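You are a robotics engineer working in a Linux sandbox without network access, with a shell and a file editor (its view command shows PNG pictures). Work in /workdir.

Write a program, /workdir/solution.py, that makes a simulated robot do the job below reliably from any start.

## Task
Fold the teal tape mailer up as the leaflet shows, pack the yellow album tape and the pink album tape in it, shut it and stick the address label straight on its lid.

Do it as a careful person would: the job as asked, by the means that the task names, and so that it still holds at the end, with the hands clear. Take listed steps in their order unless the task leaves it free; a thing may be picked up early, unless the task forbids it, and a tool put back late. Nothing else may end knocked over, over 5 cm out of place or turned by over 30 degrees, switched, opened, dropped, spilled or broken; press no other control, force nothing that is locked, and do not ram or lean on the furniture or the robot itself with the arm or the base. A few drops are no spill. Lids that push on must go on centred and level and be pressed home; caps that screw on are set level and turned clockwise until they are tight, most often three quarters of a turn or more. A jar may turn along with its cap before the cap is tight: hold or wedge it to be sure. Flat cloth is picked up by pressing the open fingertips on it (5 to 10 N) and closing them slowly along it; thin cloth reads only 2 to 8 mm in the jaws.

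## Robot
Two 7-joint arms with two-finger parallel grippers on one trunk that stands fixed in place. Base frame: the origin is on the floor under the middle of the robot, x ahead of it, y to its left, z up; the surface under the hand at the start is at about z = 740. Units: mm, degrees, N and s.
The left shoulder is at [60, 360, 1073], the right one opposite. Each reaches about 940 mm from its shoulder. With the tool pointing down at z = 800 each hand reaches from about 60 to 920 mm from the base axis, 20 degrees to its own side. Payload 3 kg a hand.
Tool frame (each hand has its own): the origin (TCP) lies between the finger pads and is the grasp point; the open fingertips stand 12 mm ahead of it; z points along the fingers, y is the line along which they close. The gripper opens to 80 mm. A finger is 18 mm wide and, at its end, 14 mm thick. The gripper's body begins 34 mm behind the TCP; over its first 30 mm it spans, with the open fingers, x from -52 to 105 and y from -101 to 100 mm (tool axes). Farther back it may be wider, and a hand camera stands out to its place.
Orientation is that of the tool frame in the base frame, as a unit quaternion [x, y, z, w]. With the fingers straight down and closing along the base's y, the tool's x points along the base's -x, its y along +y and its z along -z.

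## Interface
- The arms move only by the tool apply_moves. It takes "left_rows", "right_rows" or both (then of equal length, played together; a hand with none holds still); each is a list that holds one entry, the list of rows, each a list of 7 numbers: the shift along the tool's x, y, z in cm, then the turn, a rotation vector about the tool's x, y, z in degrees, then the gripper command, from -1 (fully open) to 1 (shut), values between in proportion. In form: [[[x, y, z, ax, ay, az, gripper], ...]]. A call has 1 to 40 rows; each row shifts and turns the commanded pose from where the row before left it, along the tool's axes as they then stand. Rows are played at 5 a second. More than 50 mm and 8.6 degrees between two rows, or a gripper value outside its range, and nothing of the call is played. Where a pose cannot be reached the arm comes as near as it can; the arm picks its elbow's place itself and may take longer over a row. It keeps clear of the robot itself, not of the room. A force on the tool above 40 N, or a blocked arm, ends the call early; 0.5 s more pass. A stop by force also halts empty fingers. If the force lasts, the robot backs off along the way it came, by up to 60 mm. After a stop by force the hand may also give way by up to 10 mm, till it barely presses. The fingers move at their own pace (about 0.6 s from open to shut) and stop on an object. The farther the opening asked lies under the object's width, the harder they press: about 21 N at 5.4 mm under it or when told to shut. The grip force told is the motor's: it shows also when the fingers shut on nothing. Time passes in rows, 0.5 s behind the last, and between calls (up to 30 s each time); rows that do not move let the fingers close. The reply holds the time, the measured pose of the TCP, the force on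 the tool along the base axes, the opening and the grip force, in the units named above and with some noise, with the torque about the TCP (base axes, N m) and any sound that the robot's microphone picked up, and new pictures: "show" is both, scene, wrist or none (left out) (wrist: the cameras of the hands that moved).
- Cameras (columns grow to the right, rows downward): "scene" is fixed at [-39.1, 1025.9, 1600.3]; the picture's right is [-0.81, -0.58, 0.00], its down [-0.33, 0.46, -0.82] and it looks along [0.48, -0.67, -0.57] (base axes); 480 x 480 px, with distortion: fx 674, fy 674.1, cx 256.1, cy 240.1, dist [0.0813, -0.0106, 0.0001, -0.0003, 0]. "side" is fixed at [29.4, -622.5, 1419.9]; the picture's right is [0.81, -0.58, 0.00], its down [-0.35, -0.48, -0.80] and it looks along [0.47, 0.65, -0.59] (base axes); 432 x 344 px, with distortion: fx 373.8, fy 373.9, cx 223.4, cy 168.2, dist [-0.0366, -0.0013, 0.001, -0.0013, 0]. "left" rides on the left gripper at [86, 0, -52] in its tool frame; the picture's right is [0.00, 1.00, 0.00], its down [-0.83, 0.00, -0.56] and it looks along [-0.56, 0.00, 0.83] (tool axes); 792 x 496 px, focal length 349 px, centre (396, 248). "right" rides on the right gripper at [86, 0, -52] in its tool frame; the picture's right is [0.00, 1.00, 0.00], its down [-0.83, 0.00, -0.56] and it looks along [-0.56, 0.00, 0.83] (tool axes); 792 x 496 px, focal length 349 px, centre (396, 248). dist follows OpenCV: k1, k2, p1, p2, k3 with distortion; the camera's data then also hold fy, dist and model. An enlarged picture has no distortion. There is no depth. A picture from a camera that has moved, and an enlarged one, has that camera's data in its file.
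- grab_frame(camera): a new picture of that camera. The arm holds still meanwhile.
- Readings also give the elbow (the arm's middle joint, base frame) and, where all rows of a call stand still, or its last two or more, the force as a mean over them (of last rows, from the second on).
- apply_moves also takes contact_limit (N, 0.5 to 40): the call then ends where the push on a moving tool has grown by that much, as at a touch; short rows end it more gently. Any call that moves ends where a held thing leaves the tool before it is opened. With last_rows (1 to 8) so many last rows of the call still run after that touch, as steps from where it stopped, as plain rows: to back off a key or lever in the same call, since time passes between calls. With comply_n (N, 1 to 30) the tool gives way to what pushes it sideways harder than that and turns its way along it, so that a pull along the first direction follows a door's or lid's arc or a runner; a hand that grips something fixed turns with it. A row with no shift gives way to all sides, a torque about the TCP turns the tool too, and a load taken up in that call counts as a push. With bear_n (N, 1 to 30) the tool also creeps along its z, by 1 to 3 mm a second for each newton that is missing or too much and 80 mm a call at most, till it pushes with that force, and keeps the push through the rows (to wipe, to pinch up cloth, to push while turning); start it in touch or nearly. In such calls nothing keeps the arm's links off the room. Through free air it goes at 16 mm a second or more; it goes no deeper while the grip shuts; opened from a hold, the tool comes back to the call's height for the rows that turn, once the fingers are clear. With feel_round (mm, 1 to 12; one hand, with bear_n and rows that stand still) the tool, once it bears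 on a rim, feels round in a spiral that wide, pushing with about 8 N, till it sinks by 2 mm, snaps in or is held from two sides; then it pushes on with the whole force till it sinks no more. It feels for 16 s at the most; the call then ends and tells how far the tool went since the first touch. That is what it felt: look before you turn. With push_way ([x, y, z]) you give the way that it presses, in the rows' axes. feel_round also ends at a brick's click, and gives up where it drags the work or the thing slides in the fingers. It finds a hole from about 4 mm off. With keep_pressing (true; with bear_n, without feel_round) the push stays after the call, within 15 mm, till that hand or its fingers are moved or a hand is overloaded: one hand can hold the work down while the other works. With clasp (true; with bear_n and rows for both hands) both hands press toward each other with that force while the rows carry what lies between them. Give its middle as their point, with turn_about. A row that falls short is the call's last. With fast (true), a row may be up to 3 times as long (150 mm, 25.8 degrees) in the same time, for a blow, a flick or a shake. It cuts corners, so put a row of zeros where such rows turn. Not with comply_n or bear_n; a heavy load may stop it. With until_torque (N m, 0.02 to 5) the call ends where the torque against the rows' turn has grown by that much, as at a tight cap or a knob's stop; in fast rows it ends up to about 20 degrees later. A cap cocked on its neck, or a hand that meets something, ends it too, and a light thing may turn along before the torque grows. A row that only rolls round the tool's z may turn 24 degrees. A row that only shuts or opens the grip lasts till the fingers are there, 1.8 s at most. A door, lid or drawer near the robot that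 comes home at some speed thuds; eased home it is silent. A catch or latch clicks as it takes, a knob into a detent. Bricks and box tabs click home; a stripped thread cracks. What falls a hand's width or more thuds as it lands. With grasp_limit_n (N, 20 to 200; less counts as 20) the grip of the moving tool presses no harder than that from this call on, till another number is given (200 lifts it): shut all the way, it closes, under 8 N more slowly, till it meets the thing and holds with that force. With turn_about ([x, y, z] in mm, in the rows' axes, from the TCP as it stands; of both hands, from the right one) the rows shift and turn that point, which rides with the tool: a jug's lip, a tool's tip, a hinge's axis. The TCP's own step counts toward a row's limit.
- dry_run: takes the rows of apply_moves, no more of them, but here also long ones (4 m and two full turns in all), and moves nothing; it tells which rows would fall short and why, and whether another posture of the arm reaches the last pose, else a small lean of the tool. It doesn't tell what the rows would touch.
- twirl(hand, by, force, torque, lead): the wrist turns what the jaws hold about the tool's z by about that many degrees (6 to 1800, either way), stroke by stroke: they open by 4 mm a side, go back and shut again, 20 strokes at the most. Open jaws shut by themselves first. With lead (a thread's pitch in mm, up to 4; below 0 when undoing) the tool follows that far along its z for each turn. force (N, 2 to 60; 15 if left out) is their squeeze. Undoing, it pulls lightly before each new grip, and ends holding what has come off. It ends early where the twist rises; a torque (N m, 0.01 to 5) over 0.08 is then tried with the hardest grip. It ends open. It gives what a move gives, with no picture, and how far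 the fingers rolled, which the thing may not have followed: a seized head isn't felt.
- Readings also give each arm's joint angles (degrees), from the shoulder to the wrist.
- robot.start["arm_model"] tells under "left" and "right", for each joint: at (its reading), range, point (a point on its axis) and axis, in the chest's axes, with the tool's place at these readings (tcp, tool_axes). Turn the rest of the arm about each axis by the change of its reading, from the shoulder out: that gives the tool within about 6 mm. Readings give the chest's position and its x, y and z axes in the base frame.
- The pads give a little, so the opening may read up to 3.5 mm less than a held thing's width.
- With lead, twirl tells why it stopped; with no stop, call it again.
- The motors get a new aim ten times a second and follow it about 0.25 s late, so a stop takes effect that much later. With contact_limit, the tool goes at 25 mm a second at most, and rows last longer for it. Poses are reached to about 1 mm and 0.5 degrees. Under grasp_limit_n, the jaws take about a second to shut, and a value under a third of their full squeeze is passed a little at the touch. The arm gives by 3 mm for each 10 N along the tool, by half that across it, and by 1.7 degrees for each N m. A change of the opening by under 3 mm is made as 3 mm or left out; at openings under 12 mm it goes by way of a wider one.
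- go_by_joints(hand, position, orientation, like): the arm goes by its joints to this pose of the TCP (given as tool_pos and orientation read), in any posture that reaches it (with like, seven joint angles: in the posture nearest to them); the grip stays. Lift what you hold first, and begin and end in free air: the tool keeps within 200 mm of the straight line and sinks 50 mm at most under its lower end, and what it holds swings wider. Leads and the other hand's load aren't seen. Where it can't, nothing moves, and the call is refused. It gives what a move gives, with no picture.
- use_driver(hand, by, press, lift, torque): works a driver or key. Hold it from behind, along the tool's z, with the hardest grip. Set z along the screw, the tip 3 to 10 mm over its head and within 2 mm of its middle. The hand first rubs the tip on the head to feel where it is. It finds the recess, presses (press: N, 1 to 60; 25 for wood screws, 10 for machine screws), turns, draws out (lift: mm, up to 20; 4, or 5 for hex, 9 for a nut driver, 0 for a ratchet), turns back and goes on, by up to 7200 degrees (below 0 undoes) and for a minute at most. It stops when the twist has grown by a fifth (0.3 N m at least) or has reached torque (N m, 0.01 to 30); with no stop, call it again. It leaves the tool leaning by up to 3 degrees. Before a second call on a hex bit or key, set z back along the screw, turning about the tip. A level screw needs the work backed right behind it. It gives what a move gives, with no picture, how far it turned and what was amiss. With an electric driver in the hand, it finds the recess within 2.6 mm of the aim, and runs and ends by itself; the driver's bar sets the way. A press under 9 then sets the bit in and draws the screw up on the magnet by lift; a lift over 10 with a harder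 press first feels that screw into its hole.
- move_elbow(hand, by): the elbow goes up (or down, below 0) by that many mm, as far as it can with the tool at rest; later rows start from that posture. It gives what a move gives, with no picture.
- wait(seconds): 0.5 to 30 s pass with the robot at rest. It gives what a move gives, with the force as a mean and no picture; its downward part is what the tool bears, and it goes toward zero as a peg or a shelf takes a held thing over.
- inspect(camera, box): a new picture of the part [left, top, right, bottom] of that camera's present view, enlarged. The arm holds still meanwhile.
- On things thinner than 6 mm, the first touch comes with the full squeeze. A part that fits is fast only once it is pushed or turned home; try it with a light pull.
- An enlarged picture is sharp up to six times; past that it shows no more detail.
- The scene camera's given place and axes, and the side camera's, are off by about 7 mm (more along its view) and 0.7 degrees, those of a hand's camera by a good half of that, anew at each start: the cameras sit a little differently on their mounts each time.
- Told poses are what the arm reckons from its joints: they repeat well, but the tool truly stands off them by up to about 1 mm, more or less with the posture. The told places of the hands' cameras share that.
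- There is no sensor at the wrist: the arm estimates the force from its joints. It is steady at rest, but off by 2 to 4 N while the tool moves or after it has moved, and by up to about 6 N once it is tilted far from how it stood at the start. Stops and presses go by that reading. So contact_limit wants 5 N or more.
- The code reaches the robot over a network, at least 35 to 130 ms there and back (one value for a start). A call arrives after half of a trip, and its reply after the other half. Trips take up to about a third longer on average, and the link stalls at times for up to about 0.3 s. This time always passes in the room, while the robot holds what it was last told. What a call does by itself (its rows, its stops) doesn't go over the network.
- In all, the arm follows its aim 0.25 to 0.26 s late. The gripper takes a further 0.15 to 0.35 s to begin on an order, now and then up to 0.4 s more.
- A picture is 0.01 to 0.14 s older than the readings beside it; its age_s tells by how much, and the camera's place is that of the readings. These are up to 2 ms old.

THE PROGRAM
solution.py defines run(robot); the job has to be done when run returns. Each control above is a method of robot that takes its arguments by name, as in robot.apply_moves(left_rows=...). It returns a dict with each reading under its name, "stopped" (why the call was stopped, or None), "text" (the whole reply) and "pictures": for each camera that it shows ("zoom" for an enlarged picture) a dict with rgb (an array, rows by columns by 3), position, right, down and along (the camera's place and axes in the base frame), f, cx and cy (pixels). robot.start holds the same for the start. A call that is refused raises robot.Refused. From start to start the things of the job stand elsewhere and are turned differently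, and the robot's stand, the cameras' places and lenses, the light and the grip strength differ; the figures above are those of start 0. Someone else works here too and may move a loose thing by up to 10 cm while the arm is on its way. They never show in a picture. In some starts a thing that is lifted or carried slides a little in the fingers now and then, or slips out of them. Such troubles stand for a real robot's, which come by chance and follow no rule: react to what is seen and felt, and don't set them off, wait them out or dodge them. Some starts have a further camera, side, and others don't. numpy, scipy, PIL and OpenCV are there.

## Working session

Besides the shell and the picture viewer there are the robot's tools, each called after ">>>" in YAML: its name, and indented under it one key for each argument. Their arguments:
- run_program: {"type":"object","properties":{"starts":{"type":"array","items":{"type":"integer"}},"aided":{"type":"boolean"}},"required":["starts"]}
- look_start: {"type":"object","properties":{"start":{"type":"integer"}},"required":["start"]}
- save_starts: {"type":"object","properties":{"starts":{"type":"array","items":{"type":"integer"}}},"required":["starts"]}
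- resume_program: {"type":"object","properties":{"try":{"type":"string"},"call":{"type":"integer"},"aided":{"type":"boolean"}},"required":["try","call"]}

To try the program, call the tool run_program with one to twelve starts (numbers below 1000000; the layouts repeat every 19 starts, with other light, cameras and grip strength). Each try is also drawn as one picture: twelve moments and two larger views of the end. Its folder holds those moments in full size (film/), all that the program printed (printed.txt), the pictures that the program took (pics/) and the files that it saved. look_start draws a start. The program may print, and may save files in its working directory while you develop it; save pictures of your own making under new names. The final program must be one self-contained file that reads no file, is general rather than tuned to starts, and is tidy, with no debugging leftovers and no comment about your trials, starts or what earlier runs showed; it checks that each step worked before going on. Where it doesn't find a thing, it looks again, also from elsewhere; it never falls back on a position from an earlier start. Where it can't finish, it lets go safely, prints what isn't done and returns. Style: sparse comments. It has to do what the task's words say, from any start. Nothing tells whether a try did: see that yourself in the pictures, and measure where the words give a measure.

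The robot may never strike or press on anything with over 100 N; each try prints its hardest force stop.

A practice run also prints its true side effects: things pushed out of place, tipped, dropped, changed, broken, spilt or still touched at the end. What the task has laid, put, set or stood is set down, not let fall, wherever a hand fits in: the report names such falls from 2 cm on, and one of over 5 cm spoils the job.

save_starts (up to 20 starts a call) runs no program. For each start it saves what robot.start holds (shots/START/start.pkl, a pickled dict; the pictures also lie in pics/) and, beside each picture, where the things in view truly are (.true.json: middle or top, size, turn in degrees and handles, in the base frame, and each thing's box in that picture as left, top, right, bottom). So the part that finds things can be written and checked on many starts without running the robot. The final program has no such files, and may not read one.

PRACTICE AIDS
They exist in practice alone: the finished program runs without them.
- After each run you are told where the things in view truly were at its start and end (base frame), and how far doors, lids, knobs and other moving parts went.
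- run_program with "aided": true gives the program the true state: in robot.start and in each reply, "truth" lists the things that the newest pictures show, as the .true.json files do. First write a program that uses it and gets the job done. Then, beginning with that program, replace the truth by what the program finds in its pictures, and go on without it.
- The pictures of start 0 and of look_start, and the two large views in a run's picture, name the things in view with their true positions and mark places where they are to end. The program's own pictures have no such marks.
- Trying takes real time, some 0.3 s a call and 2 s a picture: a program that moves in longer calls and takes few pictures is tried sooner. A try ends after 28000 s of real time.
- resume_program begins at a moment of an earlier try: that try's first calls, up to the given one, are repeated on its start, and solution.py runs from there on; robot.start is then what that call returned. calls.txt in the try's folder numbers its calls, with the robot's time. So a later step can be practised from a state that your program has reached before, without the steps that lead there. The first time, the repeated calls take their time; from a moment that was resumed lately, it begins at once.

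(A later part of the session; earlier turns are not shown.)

```bash
cd /workdir && ls && cat main.py && cat dev.py && cat s1.py && cat mk.py
```

```text
an22.pkl
an22.py
an22b.py
an22c.py
card.py
dev.py
exp.py
exp_page.py
exp_s1.py
geo.py
kin.py
lay.py
lib0.py
main.py
mk.py
mock.py
mont.py
pics
runs
s1.py
shots
solution.py
start0
t1.py
t2.py
t3.py
util.py
v
import numpy as np
import cv2
from scipy.spatial.transform import Rotation

X, Y, Z = np.eye(3)
DOWN = np.diag([-1.0, 1.0, -1.0])
SIDE = {'left': 1, 'right': -1}
OTHER = {'left': 'right', 'right': 'left'}


def vec(*v):
    return np.array(v, float)


def rot(axis, deg):
    return Rotation.from_rotvec(np.asarray(axis, float) * np.radians(deg)).as_matrix()


def sin(deg):
    return np.sin(np.radians(deg))


def cos(deg):
    return np.cos(np.radians(deg))


class Failed(Exception):
    pass


class Frame:
    """A frame on the table: u points away from the robot, v to the left (to the right if side is -1)."""

    def __init__(self, origin, yaw, side=1):
        self.origin, self.yaw, self.side = np.array(origin, float), yaw, side
        self.axes = rot(Z, yaw) * [1, side, 1]

    def of(self, hand):
        return Frame(self.origin, self.yaw, SIDE[hand])

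    def at(self, u, v, z):
        return self.origin + self.axes @ vec(u, v, z)

    def dir(self, u, v, z):
        return self.axes @ vec(u, v, z)

    def local(self, p):
        return (np.asarray(p, float) - self.origin) @ self.axes

    def tool(self, camera, back=0.0, out=0.0):
        """Fingers down with the camera turned from the front towards +v, leaning towards +u and +v."""
        lean = np.cross(Z, self.dir(back, out, 0))
        return rot(lean, 1) @ rot(Z, self.yaw - self.side * camera) @ DOWN


def to(p=None, M=None, w=None, speed=220, rest=0):
    return p, M, w, speed, rest


def tip(p, M, w=None, speed=220, rest=0):
    """Waypoint that puts the point midway between the fingertips at p."""
    return to(p - 12 * M[:, 2], M, w, speed, rest)


def across(M, way):
    """The closing direction of the jaws, signed to agree with way."""
    return M[:, 1] * np.sign(M[:, 1] @ way)


class Arms:
    def __init__(self, robot):
        self.robot, self.last = robot, robot.start
        self.aim = {h: self.pose(h) for h in SIDE}
        self.gap = {h: float(np.clip(robot.start[h + '_width'], 0, 80)) for h in SIDE}

    def pose(self, hand):
        return (np.array(self.last[hand + '_tool_pos'], float),
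                Rotation.from_quat(self.last[hand + '_orientation']).as_matrix())

    def width(self, hand):
        return self.last[hand + '_width']

    def force(self, hand):
        return np.array(self.last.get(hand + '_mean force', self.last[hand + '_force']), float)

    def rows(self, hand, way):
        (p, M), gap, rows = self.aim[hand], self.gap[hand], []
        for q, N, w, speed, rest in way:
            q, N, gap = p if q is None else q, M if N is None else N, gap if w is None else w
            turn = Rotation.from_matrix(M.T @ N).as_rotvec(degrees=True)
            n = max(1, int(np.ceil(max(np.linalg.norm(q - p) * 5 / speed, np.linalg.norm(turn) / 8.4) - 1e-6)))
            for _ in range(n):
                rows.append([*(M.T @ (q - p) / n / 10), *(turn / n), 1 - gap / 40])
                M = M @ rot(turn, 1 / n)
            rows += [[0] * 6 + [1 - gap / 40]] * rest
            p = q
        self.aim[hand], self.gap[hand] = (p, M), gap
        return [[float(v) for v in row] for row in rows]

    def go(self, ways, **options):
        """Plays waypoints for one or both hands. Returns False if a touch ended the move early."""
        rows = {h: self.rows(h, way) for h, way in ways.items()}
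        n = max(map(len, rows.values()))
        for r in rows.values():
            r += [[0.0] * 6 + r[-1][6:]] * (n - len(r))
        for i in range(0, n, 40):
            self.last = self.robot.apply_moves(**{h + '_rows': [r[i:i + 40]] for h, r in rows.items()}, **options)
            short = 'out of reach' in self.last['text']
            if self.last['stopped'] or short:
                for h in SIDE if self.last['stopped'] else rows:
                    self.aim[h] = self.pose(h)
                if short or 'contact_limit' not in options:
                    raise Failed(self.last['stopped'] or next(t for t in self.last['text'].split('\n') if 'out of reach' in t))
                return False
        return True

    def wait(self, seconds):
        self.last = self.robot.wait(seconds=seconds)


def press(f, u, v, M, w, z, depth):
    """Waypoints that set the fingertips gently on a surface at height z and press depth mm into it."""
    return [tip(f.at(u, v, z + 9), M, w, rest=1), tip(f.at(u, v, z - 2), M, speed=14),
            tip(f.at(u, v, z - depth), M, speed=25)]


class Job:
    def __init__(self, robot):
        self.robot, self.arms = robot, Arms(robot)
        self.go = self.arms.go
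        self.box = None

# ---- dev shim
import pickle, base64
class Counted:
    def __init__(s, r, n=0): s.r=r; s.n=n; s.start=r.start; s.Refused=r.Refused; s.truth=r.start.get('truth',[])
    def __getattr__(s, k):
        f=getattr(s.r,k)
        def g(**kw):
            o=f(**kw); s.n+=1
            if isinstance(o,dict) and o.get('truth'): s.truth=o['truth']
            return o
        return g
ABBR={'front wall':'fw','back wall':'bw','lid':'lid','tuck flap':'tuck'}
def _tr(self):
    o=[]
    for t in self.robot.truth:
        n=t['name'].replace('teal tape mailer','').strip()
        if 'now' in t:
            if abs(t['now'])>=1.5: o.append(f"{ABBR.get(n) or ''.join(w[0] for w in n.split())}={t['now']:.0f}")
        elif n=='' and self.box is not None:
            c=self.box.local(t['centre']); o.insert(0,f"box({c[0]:.0f},{c[1]:.0f},{c[2]:.0f}) y{t['yaw']+90-self.box.yaw:.0f} t{t['tilt']}")
    return ' '.join(o[:1]+sorted(o[1:]))
def _tell(self,tag,*hands):
    a=self.arms; r=a.last; f=self.box or Frame((0,0,740),0); o=[]
    for h in hands:
        p,M=a.pose(h); q=f.local(p+M@vec(0,0,12)); F=f.axes.T@a.force(h)
        o.append(f"{h[0].upper()}({q[0]:.1f},{q[1]:.1f},{q[2]:.1f}) F({F[0]:.0f},{F[1]:.0f},{F[2]:.0f}) w{a.width(h)}")
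    snd=[l for l in r['text'].split('\n') if any(k in l for k in('sound','click','thud'))]
    print(f"{tag} #{self.robot.n} t{r['clock']:.0f}",*o,_tr(self),*snd)
def _true(self,name):
    return next((t for t in self.robot.truth if t['name']==name),None)
def _truebox(self):
    t=_true(self,'teal tape mailer'); self.box=Frame((*t['centre'][:2],740),t['yaw']+90)
def _mark(self,name):
    st={k:v for k,v in self.__dict__.items() if k not in('robot','arms','go')}
    enc=lambda v:('F',v.origin,v.yaw,v.side) if isinstance(v,Frame) else v
    pickle.dump(dict(n=self.robot.n,aim=self.arms.aim,gap=self.arms.gap,st={k:enc(v) for k,v in st.items()}),open(f'ck_{name}.pkl','wb'))
    print(f'[ck {name} #{self.robot.n}]')
def _snap(self,*cams):
    for c in cams: self.robot.grab_frame(camera=c)
def _zoom(self,cam,centre=None,size=300):
    c=self.robot.start['pictures'].get(cam) or self.cams[cam]; P=self.box.at(*(centre or (0,0,50)))
    d=P-np.array(c['position']); z=d@np.array(c['along']); x=c['cx']+c['f']*(d@np.array(c['right']))/z; y=c['cy']+c['f']*(d@np.array(c['down']))/z
    r=size/2*c['f']/z; W,H=c['size'] if 'size' in c else c['rgb'].shape[1::-1]
    self.robot.inspect(camera=cam,box=[int(max(0,x-r)),int(max(0,y-r)),int(min(W,x+r)),int(min(H,y+r))])
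Job.tell=_tell; Job.true=_true; Job.truebox=_truebox; Job.mark=_mark; Job.snap=_snap; Job.zoom=_zoom
def begin(robot):
    ck=pickle.loads(base64.b64decode(CK)) if CK else None
    robot.start.setdefault('pictures',{})
    j=Job(Counted(robot,ck['n'] if ck else 0))
    if ck:
        j.arms.aim,j.arms.gap=ck['aim'],ck['gap']
        for k,v in ck['st'].items(): setattr(j,k,Frame(*v[1:]) if isinstance(v,tuple) and len(v)==4 and isinstance(v[0],str) and v[0]=='F' else v)
    else:
        j.cams={k:{**{q:c[q] for q in('position','right','down','along','f','cx','cy')},'size':c['rgb'].shape[1::-1]} for k,c in robot.start['pictures'].items() if k in('scene','side')}
    return j
def run(robot):
    j=begin(robot)
    try: experiment(j)
    except Failed as e:
        print('FAILED',e); j.tell('fail','left','right')
def raise_front(j,A):
    B=OTHER[A]; a,b=j.box.of(A),j.box.of(B)
    MA,MB=a.tool(0,back=30),b.tool(90)
    j.go({A:[tip(a.at(100,22,40),MA,80)]+press(a,100,22,MA,80,7.3,8),B:[tip(b.at(-140,25,120),b.tool(60),0),tip(b.at(-140,25,30),MB)]})
    j.tell('hold',A)
    j.go({B:press(b,-138,25,MB,0,0,1)+[tip(b.at(-128,25,-0.5),MB,speed=12)]}); j.tell('push',B)
    def edge(t,r,v): return b.at(56.5-r*cos(t),v,r*sin(t))
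    for t,s,l in ((3,12,0),(10,40,0),(20,60,-6),(30,60,-12)):
        M=b.tool(90,l)
        j.go({B:[tip(edge(t,170.5-t/20,25)-14*across(M,b.dir(1,0,0)),M,speed=s)]}); j.tell(f'a{t}',B)
    j.arms.wait(2)
    def pad(p,lean,w,d=0,**k):
        M=b.tool(90,lean); return tip(p+across(M,b.dir(1,0,0))*w/2+d*M[:,2],M,w,**k)
    j.go({B:[tip(b.at(-140,25,60),b.tool(90,-12),speed=100),pad(b.at(-132,60,45),-15,44),pad(b.at(-130,60,7),-15,44,speed=80)]}); j.tell('hop',B)
    j.mark('hop')
    j.go({B:[pad(b.at(-114,60,7),-15,44,speed=30)]}); j.tell('under',B)
    for t,l in ((12,-18),(22,-24),(32,-30),(40,-35)):
        j.go({B:[pad(edge(t,172,60),l,44,10,speed=60)]}); j.tell(f's{t}',B)
    j.go({B:[pad(edge(40,172,60),-35,40,24,speed=40),pad(edge(40,172,60),-35,20,24),pad(edge(40,171,60),-35,0,24,speed=15,rest=3)]}); j.tell('pinch',A,B)
    j.zoom('side',size=450)
    j.mark('pinch')



def wall(b,t,lean,w=None,up=38,low=0,v=60,**k):
    M=b.tool(90,lean); r=113-low; return tip(b.at(56.5-r*cos(t),v,1.4+r*sin(t))-up*M[:,2],M,w,**k)
def grip(w): return to(w=w)
def stand_front(j,A):
    B=OTHER[A]; a,b=j.box.of(A),j.box.of(B)
    j.go({B:[wall(b,t,l,up=40,speed=80) for t,l in ((22,-25),(12,-12),(6,0))]}); j.tell('W',A,B)
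    j.go({B:[wall(b,0,0,up=25,speed=12)]},contact_limit=6); j.tell('touch',A,B)
    p,M=j.arms.pose(B); j.up=b.local(p)[2]-12-1.4+1 if 'MOCK' not in globals() else 38; print(j.up)
    MA=a.tool(0,30)
    j.go({A:[tip(a.at(105,22,40),MA),tip(a.at(60,140,150),a.tool(30))],B:[wall(b,0,0,up=j.up+2)]}); j.tell('free',A,B)
def slide(j,B,goal):
    j.box=goal
    j.go({B:[wall(goal.of(B),0,0,up=j.up+2,speed=90),wall(goal.of(B),0,0,up=j.up)]}); j.tell('slid',B)
def page(j,A):
    B=OTHER[A]; a,b=j.box.of(A),j.box.of(B); MA=a.tool(20,15); up=j.up
    j.go({A:[tip(a.at(150,60,120),MA,50),tip(a.at(240,35,50),MA)]+press(a,240,35,MA,50,7.3,7)}); j.tell('lid',A,B)
    j.mark('lid')
    for t,l in ((10,0),(25,0),(40,0),(55,-5),(70,-10),(85,-18),(100,-22)):
        j.go({B:[wall(b,t,l,up=up,speed=90)]}); j.tell(f'T{t}',B)
    j.go({B:[wall(b,100,-22,up=up,low=5,speed=20)]}); j.tell('load',B)
    j.go({A:[tip(a.at(245,45,40),MA),tip(a.at(215,110,170),MA),tip(a.at(50,280,280),a.tool(45))]}); j.tell('off',B)
    for t,l in ((112,-5),(125,10),(138,22)):
        j.go({B:[wall(b,t-7,l-8,up=up,low=4,speed=90),wall(b,t,l,up=up,low=3,speed=90)]}); j.tell(f'T{t}',B)
    j.arms.wait(5); j.zoom('side',size=450)
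    j.mark('over')
    for t,l,lo in ((120,0,0),(100,-20,0),(80,-30,0),(60,-30,0),(40,-22,0),(20,-10,0),(4,0,0)):
        j.go({B:[wall(b,t,l,up=up,low=lo,speed=120)]}); j.tell(f'T{t}',B)
    j.go({B:[wall(b,0,0,up=up,speed=15)]}); j.tell('T0',B)
    j.zoom('side',size=450)
    j.mark('turned')
import sys,base64,glob,pickle
ck=''
if len(sys.argv)>2:
    d=glob.glob(f'runs/{int(sys.argv[1]):03d}_*')[0]; raw=open(f'{d}/ck_{sys.argv[2]}.pkl','rb').read(); ck=base64.b64encode(raw).decode()
    print('resume',d[5:],pickle.loads(raw)['n'])
open('solution.py','w').write(open('main.py').read()+open('dev.py').read()+f'CK={ck!r}\n'+open('exp.py').read())
compile(open('solution.py').read(),'s','exec')
```

```bash
cd /workdir && cat exp.py && cat mock.py && cat geo.py && cat card.py
```

```text
def raise_front(j,A):
    B=OTHER[A]; a,b=j.box.of(A),j.box.of(B)
    MA,MB=a.tool(0,back=30),b.tool(90)
    j.go({A:[tip(a.at(100,22,40),MA,80)]+press(a,100,22,MA,80,7.3,8),B:[tip(b.at(-140,25,120),b.tool(60),0),tip(b.at(-140,25,30),MB)]})
    j.tell('hold',A)
    j.go({B:press(b,-138,25,MB,0,0,1)+[tip(b.at(-128,25,-0.5),MB,speed=12)]}); j.tell('push',B)
    def edge(t,r,v): return b.at(56.5-r*cos(t),v,r*sin(t))
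    for t,s,l in ((3,12,0),(10,40,0),(20,60,-6),(30,60,-12)):
        M=b.tool(90,l)
        j.go({B:[tip(edge(t,170.5-t/20,25)-14*across(M,b.dir(1,0,0)),M,speed=s)]}); j.tell(f'a{t}',B)
    j.arms.wait(2)
    def pad(p,lean,w,d=0,**k):
        M=b.tool(90,lean); return tip(p+across(M,b.dir(1,0,0))*w/2+d*M[:,2],M,w,**k)
    j.go({B:[tip(b.at(-140,25,60),b.tool(90,-12),speed=100),pad(b.at(-132,60,45),-15,44),pad(b.at(-130,60,7),-15,44,speed=80)]}); j.tell('hop',B)
    j.mark('hop')
    j.go({B:[pad(b.at(-114,60,7),-15,44,speed=30)]}); j.tell('under',B)
    for t,l in ((12,-18),(22,-24),(32,-30),(40,-35)):
        j.go({B:[pad(edge(t,172,60),l,44,10,speed=60)]}); j.tell(f's{t}',B)
    j.go({B:[pad(edge(40,172,60),-35,40,24,speed=40),pad(edge(40,172,60),-35,20,24),pad(edge(40,171,60),-35,0,24,speed=15,rest=3)]}); j.tell('pinch',A,B)
    j.zoom('side',size=450)
    j.mark('pinch')



def wall(b,t,lean,w=None,up=38,low=0,v=60,**k):
    M=b.tool(90,lean); r=113-low; return tip(b.at(56.5-r*cos(t),v,1.4+r*sin(t))-up*M[:,2],M,w,**k)
def grip(w): return to(w=w)
def stand_front(j,A):
    B=OTHER[A]; a,b=j.box.of(A),j.box.of(B)
    j.go({B:[wall(b,t,l,up=40,speed=80) for t,l in ((22,-25),(12,-12),(6,0))]}); j.tell('W',A,B)
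    j.go({B:[wall(b,0,0,up=25,speed=12)]},contact_limit=6); j.tell('touch',A,B)
    p,M=j.arms.pose(B); j.up=b.local(p)[2]-12-1.4+1 if 'MOCK' not in globals() else 38; print(j.up)
    MA=a.tool(0,30)
    j.go({A:[tip(a.at(105,22,40),MA),tip(a.at(60,140,150),a.tool(30))],B:[wall(b,0,0,up=j.up+2)]}); j.tell('free',A,B)
def slide(j,B,goal):
    j.box=goal
    j.go({B:[wall(goal.of(B),0,0,up=j.up+2,speed=90),wall(goal.of(B),0,0,up=j.up)]}); j.tell('slid',B)
def page(j,A):
    B=OTHER[A]; a,b=j.box.of(A),j.box.of(B); MA=a.tool(20,15); up=j.up
    j.go({A:[tip(a.at(150,60,120),MA,50),tip(a.at(240,35,50),MA)]+press(a,240,35,MA,50,7.3,7)}); j.tell('lid',A,B)
    j.mark('lid')
    for t,l in ((10,0),(25,0),(40,0),(55,-5),(70,-10),(85,-18),(100,-22)):
        j.go({B:[wall(b,t,l,up=up,speed=90)]}); j.tell(f'T{t}',B)
    j.go({B:[wall(b,100,-22,up=up,low=5,speed=20)]}); j.tell('load',B)
    j.go({A:[tip(a.at(245,45,40),MA),tip(a.at(215,110,170),MA),tip(a.at(50,280,280),a.tool(45))]}); j.tell('off',B)
    for t,l in ((112,-5),(125,10),(138,22)):
        j.go({B:[wall(b,t-7,l-8,up=up,low=4,speed=90),wall(b,t,l,up=up,low=3,speed=90)]}); j.tell(f'T{t}',B)
    j.arms.wait(5); j.zoom('side',size=450)
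    j.mark('over')
    for t,l,lo in ((120,0,0),(100,-20,0),(80,-30,0),(60,-30,0),(40,-22,0),(20,-10,0),(4,0,0)):
        j.go({B:[wall(b,t,l,up=up,low=lo,speed=120)]}); j.tell(f'T{t}',B)
    j.go({B:[wall(b,0,0,up=up,speed=15)]}); j.tell('T0',B)
    j.zoom('side',size=450)
    j.mark('turned')

def experiment(j):
    B='right'; b=j.box.of(B); up=j.up
    for t,l in ((144,26),(150,30),(155,33)):
        j.go({B:[wall(b,t,l,up=up,low=3,speed=60)]}); j.tell(f'T{t}',B)
    j.arms.wait(6); j.tell('w',B); j.zoom('side',size=450)
    for t,l,lo in ((138,20,2),(120,0,0),(100,-20,0),(80,-30,0),(60,-30,0),(40,-22,0),(20,-10,0),(4,0,0)):
        j.go({B:[wall(b,t,l,up=up,low=lo,speed=120)]}); j.tell(f'T{t}',B)
    j.go({B:[wall(b,0,0,up=up-1,speed=15)]}); j.tell('T0',B)
    j.arms.wait(10); j.tell('w',B)
    j.zoom('side',size=450)
    j.mark('turned')
import pickle,sys,numpy as np
from geo import *
from lay import things,R2
XE={0:365}
def obstacles(s):
    T=things(s);O={}
    def put(n,P,t):
        P=np.array(P,float);O[n]=np.c_[P[:,:2]@R2(t['yaw']).T+t['centre'][:2],P[:,2]]
    for n,t in T.items():
        if 'leaflet' in n:
            sg=np.sign(np.sin(np.radians(-t['yaw'])))
            put(n[:6],[(a,sg*b,z) for a in(-210,210) for b,z in((-96,740),(96,740),(70,1005),(96,1005))],t)
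        elif n in('label feeder','tape holder') or 'album' in n or 'tube' in n:
            a,c=t['size'][:2]
            if t['tilt']==90: c=t['size'][2]
            put(n[:8],boxp((-a/2,a/2),(-c/2,c/2),t['foot_top_z']),t)
    if 'label fe' not in O:
        t=T['address label']; put('label fe',boxp((-60,60),(-20,98),(740,815)),t)
    O['stand']=boxp((-100,165),(-450,450),(600,762))
    return O,T
class Mock:
    Refused=Exception
    def __init__(s,layout,every=2):
        s.start=pickle.load(open(f'/workdir/shots/{layout}/start.pkl','rb'));s.O,s.T=obstacles(layout);s.start['truth']=list(s.T.values())
        s.K={h:Kin(h,s.start) for h in('left','right')};s.q={h:k.at.copy() for h,k in s.K.items()};s.w={h:80 for h in s.K}
        s.cmd={h:(np.array(s.start[h+'_tool_pos']),R.from_quat(s.start[h+'_orientation']).as_matrix()) for h in s.K}
        s.t=0;s.log=[];s.every=every;s.tag='';s.extra={}
    def reply(s):
        r=dict(stopped=None,text='',clock=s.t,truth=s.start['truth'],pictures={})
        for h in s.K:
            p,M=s.cmd[h];r.update({h+'_tool_pos':p,h+'_orientation':R.from_matrix(M).as_quat(),h+'_width':max(s.w[h],2.8),h+'_force':[0,0,0],h+'_joint angles':s.q[h]})
        return r
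    def apply_moves(s,**k):
        rows={h:k[h+'_rows'][0] for h in s.K if h+'_rows' in k};n=len(next(iter(rows.values())));worst={}
        def note(key,v,what):
            if v<worst.get(key,(1e9,))[0]: worst[key]=(v,what)
        A={h:arm(s.K[h],s.q[h],s.w[h]) for h in s.K}
        for i in range(n):
            for h,rr in rows.items():
                p,M=s.cmd[h];r=np.array(rr[i]);s.cmd[h]=(p+M@r[:3]*10,M@R.from_rotvec(r[3:6],degrees=True).as_matrix());s.w[h]=40*(1-r[6])
                s.q[h],e=s.K[h].ik(*s.cmd[h],s.q[h],25)
                if e>2e-3: note('reach '+h,-e*300,'')
                m=np.minimum(s.q[h]-s.K[h].rng[:,0],s.K[h].rng[:,1]-s.q[h]);note('joint '+h,m.min()*3,f'j{m.argmin()+1}')
            if i%s.every==0 or i==n-1:
                for h in rows:
                    A[h]=arm(s.K[h],s.q[h],s.w[h]);c=closest(A[h],{**s.O,**s.extra},30)
                    if len(c)>1: note('obst '+h,c[0],c[1]+'-'+c[2])
                    z=min((v[:,2].min()-740,n_) for n_,v in A[h].items() if n_[0]!='f');note('table '+h,z[0],z[1])
                c=closest(A['left'],A['right'],40)
                if len(c)>1: note('arms',c[0],c[1]+'-'+c[2])
        s.t+=n/5+.6;s.log.append((s.tag,worst));return s.reply()
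    def wait(s,seconds): s.t+=seconds;return s.reply()
    def __getattr__(s,k): return lambda **kw:s.reply()
def go(layout,src,lim=15,show=True):
    g={};exec(src,g);m=Mock(layout)
    def tell(self,tag,*h):
        m.log[:]=[(t or tag,w) for t,w in m.log]
    g['Job'].tell=tell;g['Job'].mark=lambda *a:None;g['Job'].zoom=lambda *a,**k:None;g['print']=lambda *a,**k:None;g['MOCK']=m
    g['run'](m);out={}
    for t,w in m.log:
        for k,(v,what) in w.items():
            if v<lim and v<out.get((t,k),(1e9,))[0]: out[t,k]=(v,what)
    return f'{layout} t{m.t:.0f}: '+'; '.join(f'{t} {k} {what} {v:.0f}' for (t,k),(v,what) in out.items())
if __name__=='__main__':
    from multiprocessing import Pool
    src=open('main.py').read()+open('dev.py').read()+"CK=''\n"+open(sys.argv[1]).read()
    L=[int(a) for a in sys.argv[2:]] or range(19)
    with Pool(2) as p:
        for r in p.starmap(go,[(l,src) for l in L]): print(r)
import numpy as np,itertools
from scipy.optimize import nnls
from kin import *
def boxp(x,y,z): return np.array(list(itertools.product(x,y,z)),float)
def cyl(a,b,r,n=12):
    a,b=np.array(a,float),np.array(b,float);d=(b-a)/np.linalg.norm(b-a);e=np.cross(d,[.3,.5,.8]);e/=np.linalg.norm(e);f=np.cross(d,e)
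    t=np.arange(n)*2*np.pi/n;c=r*(np.cos(t)[:,None]*e+np.sin(t)[:,None]*f);return np.r_[a+c,b+c]
def dist(A,B):
    D=(A[:,None]-B[None]).reshape(-1,3);big=1e4
    w,_=nnls(np.r_[D.T,np.full((1,len(D)),big)],np.array([0,0,0,big]));return np.linalg.norm(D.T@w/w.sum())
def hand(w):
    o={}
    for s,n in((1,'f+'),(-1,'f-')):
        o[n]=boxp((-9,9),(s*w/2,s*(w/2+14)),(12,-5.3))
        o[n+'u']=np.r_[boxp((-9,9),(s*w/2,s*(w/2+14)),(-5.3,)),boxp((-10,10),(s*w/2,s*(w/2+26.5)),(-23,-35))]
    o['body']=np.r_[boxp((-19,19),(-101,100),(-35,)),boxp((-22,22),(-103,100),(-60,-95)),boxp((-31,31),(-30,30),(-60,-100))]
    o['cam']=boxp((70,105),(-18,18),(-36,-70))
    o['brk']=boxp((20,90),(-10,10),(-62,-75))
    o['l7']=cyl((0,0,-100),(0,0,-160),44)
    return o
def place(o,p,M): return {k:p+v@M.T for k,v in o.items()}
def arm(K,q,w,sgn=None):
    sgn=sgn or (-1 if K.P[0,1]>0 else 1)
    x,M,P,A=K.fk(q);o=place(hand(w),x,M)
    y=A[5]*sgn;z=P[5]-P[3];a=A[4]*np.sign(A[4]@z)
    t=-M[:,2];c7=x+t*210
    o['l6a']=cyl(c7-t*50,c7+t*82,46);o['l6b']=cyl(P[5]-y*44,P[5]+y*56,48)
    o['l6']=np.r_[o.pop('l6a'),o.pop('l6b')]
    o['l5p']=np.r_[cyl(P[5]+y*55,P[5]+y*125,50),cyl(P[5]-a*140+y*50,P[5]-a*140+y*100,25)]
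    o['l5']=cyl(P[5]-a*170,P[5]-a*330,56)
    return o
def closest(a,b,lim=120):
    best=(1e9,)
    for i,A in a.items():
        for k,B in b.items():
            gap=np.linalg.norm(np.maximum(0,np.maximum(A.min(0)-B.max(0),B.min(0)-A.max(0))))
            if gap<min(best[0],lim): best=min(best,(round(dist(A,B),1),i,k))
    return best
import numpy as np,cv2
from scipy.spatial.transform import Rotation as R
from scipy.spatial import ConvexHull
def _T(p,ax,deg):
    M=R.from_rotvec(np.array(ax,float)*np.radians(deg)).as_matrix();T=np.eye(4);T[:3,:3]=M;p=np.array([*p,1.4]);T[:3,3]=p-M@p;return T
def panels(f,**a):
    g=lambda k:a.get(k,0);o={}
    def put(n,T,P):
        Q=np.array([(u,v,z,1) for u,v in P for z in(0,2.8)],float)@T.T;o[n]=np.array([f.at(*q[:3]) for q in Q])
    rect=lambda a,b,c,d:[(a,c),(a,d),(b,d),(b,c)]
    F=_T((56.5,0),(0,1,0),g('t'));put('floor',F,rect(-56.5,56.5,-88,88))
    FW=F@_T((-56.5,0),(0,1,0),g('fw'));put('fw',FW,rect(-117.5,-58,-85.5,85.5))
    BW=F@_T((56.5,0),(0,-1,0),g('bw'));put('bw',BW,rect(58,117,-85.5,85.5))
    LD=BW@_T((117,0),(0,-1,0),g('lid'));put('lid',LD,rect(118,227,-77.5,77.5))
    put('tuck',LD@_T((227,0),(0,-1,0),g('tuck')),[(228,-73),(275,-73),(282.5,-60),(282.5,60),(275,73),(228,73)])
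    for s,c in((1,'l'),(-1,'r')):
        m=lambda P:[(u,s*v) for u,v in P];H=lambda v,k:_T((0,s*v),(s,0,0),g(c+k))
        E=[(60,85),(60,137),(100,137),(115.5,113),(115.5,85)]
        put(c+'fe',FW@H(84,'fe'),m([(-u,v) for u,v in E]));put(c+'be',BW@H(84,'be'),m(E))
        put(c+'w',LD@H(76,'w'),m([(120,78),(140,115),(165,129),(203,129),(221,78)]))
        O=F@H(88,'o');put(c+'o',O,m(rect(-58,58,89,149)));T=O@H(149.5,'t');put(c+'t',T,m(rect(-54,54,150,155.5)))
        put(c+'i',T@H(156,'i'),m([(-54,157),(54,157),(51,215.5),(39,218),(-39,218),(-51,215.5)]))
    return o
def draw(parts,centre,az,el,sc=1.0,size=400):
    d=np.array([np.cos(np.radians(el))*np.cos(np.radians(az)),np.cos(np.radians(el))*np.sin(np.radians(az)),-np.sin(np.radians(el))])
    r=np.cross(d,[0,0,1]);r/=np.linalg.norm(r);w=np.cross(d,r);im=np.full((size,size,3),255,np.uint8);zb=np.full((size,size),1e9);yy,xx=np.mgrid[:size,:size]
    for P,col in parts:
        Q=(P-centre)@np.array([r,w,d]).T*sc+[size/2,size/2,0];H=ConvexHull(Q,qhull_options='QJ')
        for t,e in zip(H.simplices,H.equations):
            if e[2]>-1e-3: continue
            m=np.zeros((size,size),np.uint8);cv2.fillConvexPoly(m,np.round(Q[t,:2]).astype(np.int32),1);k=m>0
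            z=np.clip(-(e[0]*xx[k]+e[1]*yy[k]+e[3])/e[2],Q[t,2].min(),Q[t,2].max());n=z<zb[k];i=(yy[k][n],xx[k][n]);zb[i]=z[n]
            im[i]=np.array(col)*(0.45+0.55*abs(e[:3]@[.35,.55,.76]))
    return im
```

View /workdir/start0/pics/000_scene.png

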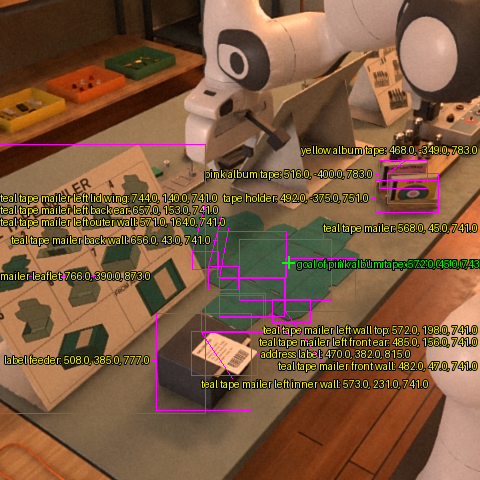

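```bash
cd /workdir && ls runs/031_*/ runs/031_*/pics; cat runs/031_*/printed.txt | tail -50; nproc; free -g; cat util.py mont.py t3.py
```

```text
runs/031_start0/:
calls.txt
ck_lid.pkl
ck_over.pkl
ck_turned.pkl
film
film.png
pics
printed.txt
solution.py

runs/031_start0/pics:
019_zoom.json
019_zoom.png
044_zoom.json
044_zoom.png
054_zoom.json
054_zoom.png
W #16 t26 L(102.0,21.1,7.3) F(-3,2,19) w79.8 R(-55.3,-59.5,55.2) F(2,2,1) w2.9 box(3,-1,13) y0 t11 bw=11 fw=76
touch #17 t29 L(101.9,21.1,7.7) F(-1,-0,2) w79.9 R(-56.9,-59.8,33.3) F(1,2,1) w2.9 box(1,-1,2) y0 t0 fw=89
32.899999999999956
free #18 t32 L(61.2,139.1,149.0) F(-1,0,0) w79.9 R(-56.4,-60.1,36.3) F(1,2,-1) w2.9 box(1,-1,3) y0 t2 bw=7 fw=88
slid #19 t34 R(-56.4,-60.0,34.7) F(-1,-0,0) w2.9 box(1,-1,2) y0 t1 bw=7 fw=89
lid #20 t37 L(241.6,33.3,7.3) F(-6,2,17) w49.6 R(-56.4,-59.9,35.2) F(2,-0,1) w2.9 box(2,-1,3) y0 t1 bw=3 fw=88 lid=-2
[ck lid #20]
T10 #21 t38 R(-54.4,-60.0,54.2) F(2,0,-0) w2.9 box(3,-1,12) y0 t11 bw=11 fw=78
T25 #22 t40 R(-45.9,-60.7,82.3) F(-2,-0,-1) w2.9 box(6,-1,29) y0 t23 bw=19 fw=67 lid=4
T40 #23 t41 R(-30.9,-60.3,106.4) F(-8,-3,1) w2.9 box(14,-1,42) y0 t37 bw=31 fw=55 lid=6
T55 #24 t42 R(-12.4,-60.2,126.8) F(-5,-2,2) w2.9 box(24,-1,51) y0 t51 bw=46 fw=36 lid=5
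T70 #25 t43 R(11.7,-60.4,140.0) F(-4,-3,2) w2.9 box(38,-1,57) y0 t67 bw=64 fw=15 lid=3
T85 #26 t44 R(36.4,-60.1,145.3) F(-2,-2,3) w2.9 box(52,-1,59) y0 t83 bw=82 fw=-9
T100 #27 t45 R(63.9,-59.9,143.3) F(-2,-0,2) w2.9 box(68,-1,58) y0 t98 bw=98 fw=-29
load #28 t46 R(64.6,-59.9,142.6) F(-0,-2,10) w2.9 box(68,-1,57) y0 t99 bw=99 fw=-31
off #29 t49 R(64.4,-59.7,142.4) F(-0,-3,11) w2.9 box(68,-1,57) y0 t99 bw=99 fw=-31
T112 #30 t50 R(97.2,-59.7,138.6) F(0,-3,6) w2.9 box(80,-1,55) y0 t111 bw=111 fw=-26
T125 #31 t51 R(127.9,-59.7,126.9) F(2,-1,6) w2.9 box(92,-1,49) y0 t124 bw=123 fw=-24
T138 #32 t52 R(152.6,-59.9,108.2) F(1,-2,5) w2.9 box(99,-1,41) y0 t137 bw=136 fw=-25 row=-2
[ck over #34]
T120 #35 t59 R(113.9,-60.0,132.0) F(0,-0,0) w2.9 box(86,-1,51) y0 t119 bw=119 fw=-28
T100 #36 t61 R(65.5,-60.3,143.6) F(-1,-0,4) w2.9 box(70,-1,58) y0 t97 bw=97 fw=-26
T80 #37 t62 R(21.8,-59.8,140.8) F(-0,0,-1) w2.9 box(55,-1,59) y0 t72 bw=71 fw=-11
T60 #38 t62 R(-15.2,-60.1,128.9) F(-0,0,1) w2.9 box(28,-1,52) y0 t61 bw=66
T40 #39 t63 R(-41.5,-60.3,105.6) F(0,-1,0) w2.9 box(13,-1,39) y0 t41 bw=65 fw=27
T20 #40 t64 R(-54.1,-59.6,72.8) F(-2,-2,2) w2.9 box(5,0,22) y0 t21 bw=65 fw=59
T4 #41 t65 R(-55.6,-59.4,43.0) F(0,-1,0) w2.9 box(2,0,6) y0 t5 bw=65 fw=85
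T0 #42 t66 R(-55.6,-60.1,35.5) F(1,-0,0) w2.9 box(2,-1,3) y0 t1 bw=65 fw=88
[ck turned #43]
2
               total        used        free      shared  buff/cache   available
Mem:               3           0           3           0           0           3
Swap:              0           0           0
import json,numpy as np,cv2
from PIL import Image
def load(f):
    c=json.load(open(f.replace('.png','.json')))
    c={k:(np.array(v,float) if isinstance(v,list) else v) for k,v in c.items()}
    c['rgb']=np.array(Image.open(f).convert('RGB'));return c
def proj(c,P):
    d=np.asarray(P,float)-c['position'];z=d@c['along']
    x=d@c['right']/z;y=d@c['down']/z
    if 'dist' in c:
        k1,k2,p1,p2,k3=c['dist'];r2=x*x+y*y;s=1+k1*r2+k2*r2**2+k3*r2**3
        x,y=x*s+2*p1*x*y+p2*(r2+2*x*x),y*s+p1*(r2+2*y*y)+2*p2*x*y
    return np.stack([c['cx']+c['f']*x,c['cy']+c.get('fy',c['f'])*y],-1)
def ray(c,u,v): return c['along']+c['right']*(u-c['cx'])/c['f']+c['down']*(v-c['cy'])/c['f']
def back(c,u,v,z):
    d=ray(c,u,v);return c['position']+d*(z-c['position'][2])/d[2]
import sys
from PIL import Image, ImageDraw
def mont(files,out,cols,w):
    ims=[Image.open(f).convert('RGB') for f in files]
    ims=[i.resize((w,int(i.height*w/i.width)),Image.LANCZOS) for i in ims]
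    h=max(i.height for i in ims)
    rows=(len(ims)+cols-1)//cols
    M=Image.new('RGB',(cols*w,rows*h))
    d=ImageDraw.Draw(M)
    for k,i in enumerate(ims):
        M.paste(i,((k%cols)*w,(k//cols)*h))
        d.text(((k%cols)*w+3,(k//cols)*h+3),files[k][-34:],fill=(255,255,0))
    M.save(out)
if __name__=='__main__':
    mont(sys.argv[4:],sys.argv[1],int(sys.argv[2]),int(sys.argv[3]))
from geo import *
from main import *
from card import panels,draw
import itertools
f=Frame((470,27,740),0)
def H(p,M,w): return place(hand(w),p-12*M[:,2],M)
anch=H(f.at(-56.5,-60,35),f.of('right').tool(90),3)
# back ear: finger behind the ear tip, then pushed forward along v=const
for pos,ang in (((92,128,38),dict(bw=65)),((60,122,38),dict(bw=75,lbe=40)),((30,112,38),dict(bw=85,lbe=70)),((25,100,38),dict(bw=80,lbe=88))):
    P=panels(f,fw=90,**ang);P.pop('lbe');res=[]
    for c,b,o in itertools.product((0,20,45,70,90),(-30,-15,0),(0,15,25,35)):
        h=H(f.at(*pos),f.tool(c,b,o),0);d=closest(h,{**P,**{'A'+k:v for k,v in anch.items()}},40)
        low=min(v[:,2].min() for k,v in h.items() if k[0]!='f')-740; far=max(v[v[:,2]<820][:,1].max() for v in h.values() if (v[:,2]<820).any())-27
        res.append((min(d[0],low,40),c,b,o,d[1:],round(far)))
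    print(pos); [print('  ',r) for r in sorted(res,key=lambda r:-r[0])[:9]]
```

```bash
cd /workdir && python3 mont.py v/m.png 2 600 runs/031_start0/pics/054_zoom.png runs/031_start0/pics/044_zoom.png; ls v | head -80; cat kin.py lay.py
```

```text
a.png
b.png
lay.png
m.png
import numpy as np,pickle
from scipy.spatial.transform import Rotation as R
S=pickle.load(open('/workdir/shots/0/start.pkl','rb'))
def rodr(a,t):
    K=np.array([[0,-a[2],a[1]],[a[2],0,-a[0]],[-a[1],a[0],0]]);return np.eye(3)+np.sin(t)*K+(1-np.cos(t))*K@K
class Kin:
    def __init__(s,h,start=S):
        m=start['arm_model'][h];s.at=np.array(m['at']);s.rng=np.array(m['range']);c=np.array([0,0,1073.])
        s.P=np.array(m['point'])+c;s.A=np.array(m['axis']);s.A/=np.linalg.norm(s.A,axis=1)[:,None]
        s.tcp=np.array(m['tcp'])+c;s.T=R.from_matrix(np.array(m['tool_axes']).T).as_matrix()
    def fk(s,q):
        M=np.eye(3);t=np.zeros(3);P=[];A=[]
        for i in range(7):
            P.append(M@s.P[i]+t);A.append(M@s.A[i])
            Q=rodr(s.A[i],np.radians(q[i]-s.at[i]));t=t+M@(s.P[i]-Q@s.P[i]);M=M@Q
        return M@s.tcp+t,M@s.T,np.array(P),np.array(A)
    def ik(s,p,M,q,it=60,q0=None):
        q=np.array(q,float)
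        for _ in range(it):
            x,N,P,A=s.fk(q);e=np.r_[(p-x)/300,R.from_matrix(M@N.T).as_rotvec()]
            if np.linalg.norm(e)<1e-4:break
            J=np.r_[np.cross(A,x-P).T/300,A.T]
            m=np.minimum(q-s.rng[:,0],s.rng[:,1]-q);w=np.clip(m/25,0.02,1)
            Jw=J*w;d=w*(Jw.T@np.linalg.solve(Jw@Jw.T+1e-4*np.eye(6),e))
            d*=min(1,0.3/np.abs(d).max());q=np.clip(q+np.degrees(d),s.rng[:,0],s.rng[:,1])
        return q,np.linalg.norm(e)
    def track(s,p,M,q,n=12):
        x,N,_,_=s.fk(q);rv=R.from_matrix(M@N.T).as_rotvec()
        for k in range(1,n+1): q,e=s.ik(x+(p-x)*k/n,R.from_rotvec(rv*k/n).as_matrix()@N,q,25)
        return q,e
import json,glob,numpy as np,cv2
def things(s):
    T={}
    for f in glob.glob(f'shots/{s}/pics/*.true.json'):
        for t in json.load(open(f))['things']: T[t['name']]=t
    return T
half=[(-117.5,0),(-117.5,85.5),(-115.5,113),(-100,137),(-60,137),(-58,88),(-58,150),(-51,216),(51,216),(58,150),(58,88),(60,137),(100,137),(115.5,113),(117,80),(140,115),(165,129),(203,129),(221,78),(227,73),(275,73),(282.5,60),(282.5,0)]
OUT=np.array(half+[(u,-v) for u,v in half[::-1]])
def R2(a): a=np.radians(a); return np.array([[np.cos(a),-np.sin(a)],[np.sin(a),np.cos(a)]])
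if __name__=='__main__':
    names=set()
    W,H=400,300;sc=0.3
    M=np.full((H*5,W*4,3),255,np.uint8)
    for s in range(19):
        T=things(s); names|=set(T)
        im=np.full((H,W,3),255,np.uint8)
        px=lambda P:np.array([[W/2-y*sc,H-(x-100)*sc] for x,y in P],np.int32)
        b=T['teal tape mailer']
        cv2.fillPoly(im,[px(OUT@R2(b['yaw']+90).T+b['centre'][:2])],(130,130,0))
        for n,t in T.items():
            if 'size' in t and 'centre' in t and 'teal' not in n:
                a,c=t['size'][:2]
                if t['tilt']==90: c=t['size'][2]
                P=np.array([[-a,-c],[a,-c],[a,c],[-a,c]])/2@R2(t['yaw']).T+t['centre'][:2]
                cv2.polylines(im,[px(P)],True,(0,0,200) if 'label' in n else (0,0,0))
        k=[n for n in T if 'leaflet' in n and 'mailer' not in n]
        if k:
            xe=T[k[0]]['centre'][0]-411; cv2.polylines(im,[px([(xe,-660),(xe,660)])],False,(200,0,0))
        cv2.polylines(im,[px([(100,0),(130,0)])],False,(200,0,0))
        cv2.putText(im,f"{s} box {b['centre'][:2]} {b['yaw']+90}",(3,14),0,0.45,(0,0,0)); cv2.rectangle(im,(0,0),(W-1,H-1),(150,150,150))
        M[s//4*H:s//4*H+H,s%4*W:s%4*W+W]=im
    cv2.imwrite('v/lay.png',M); print(names)
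```

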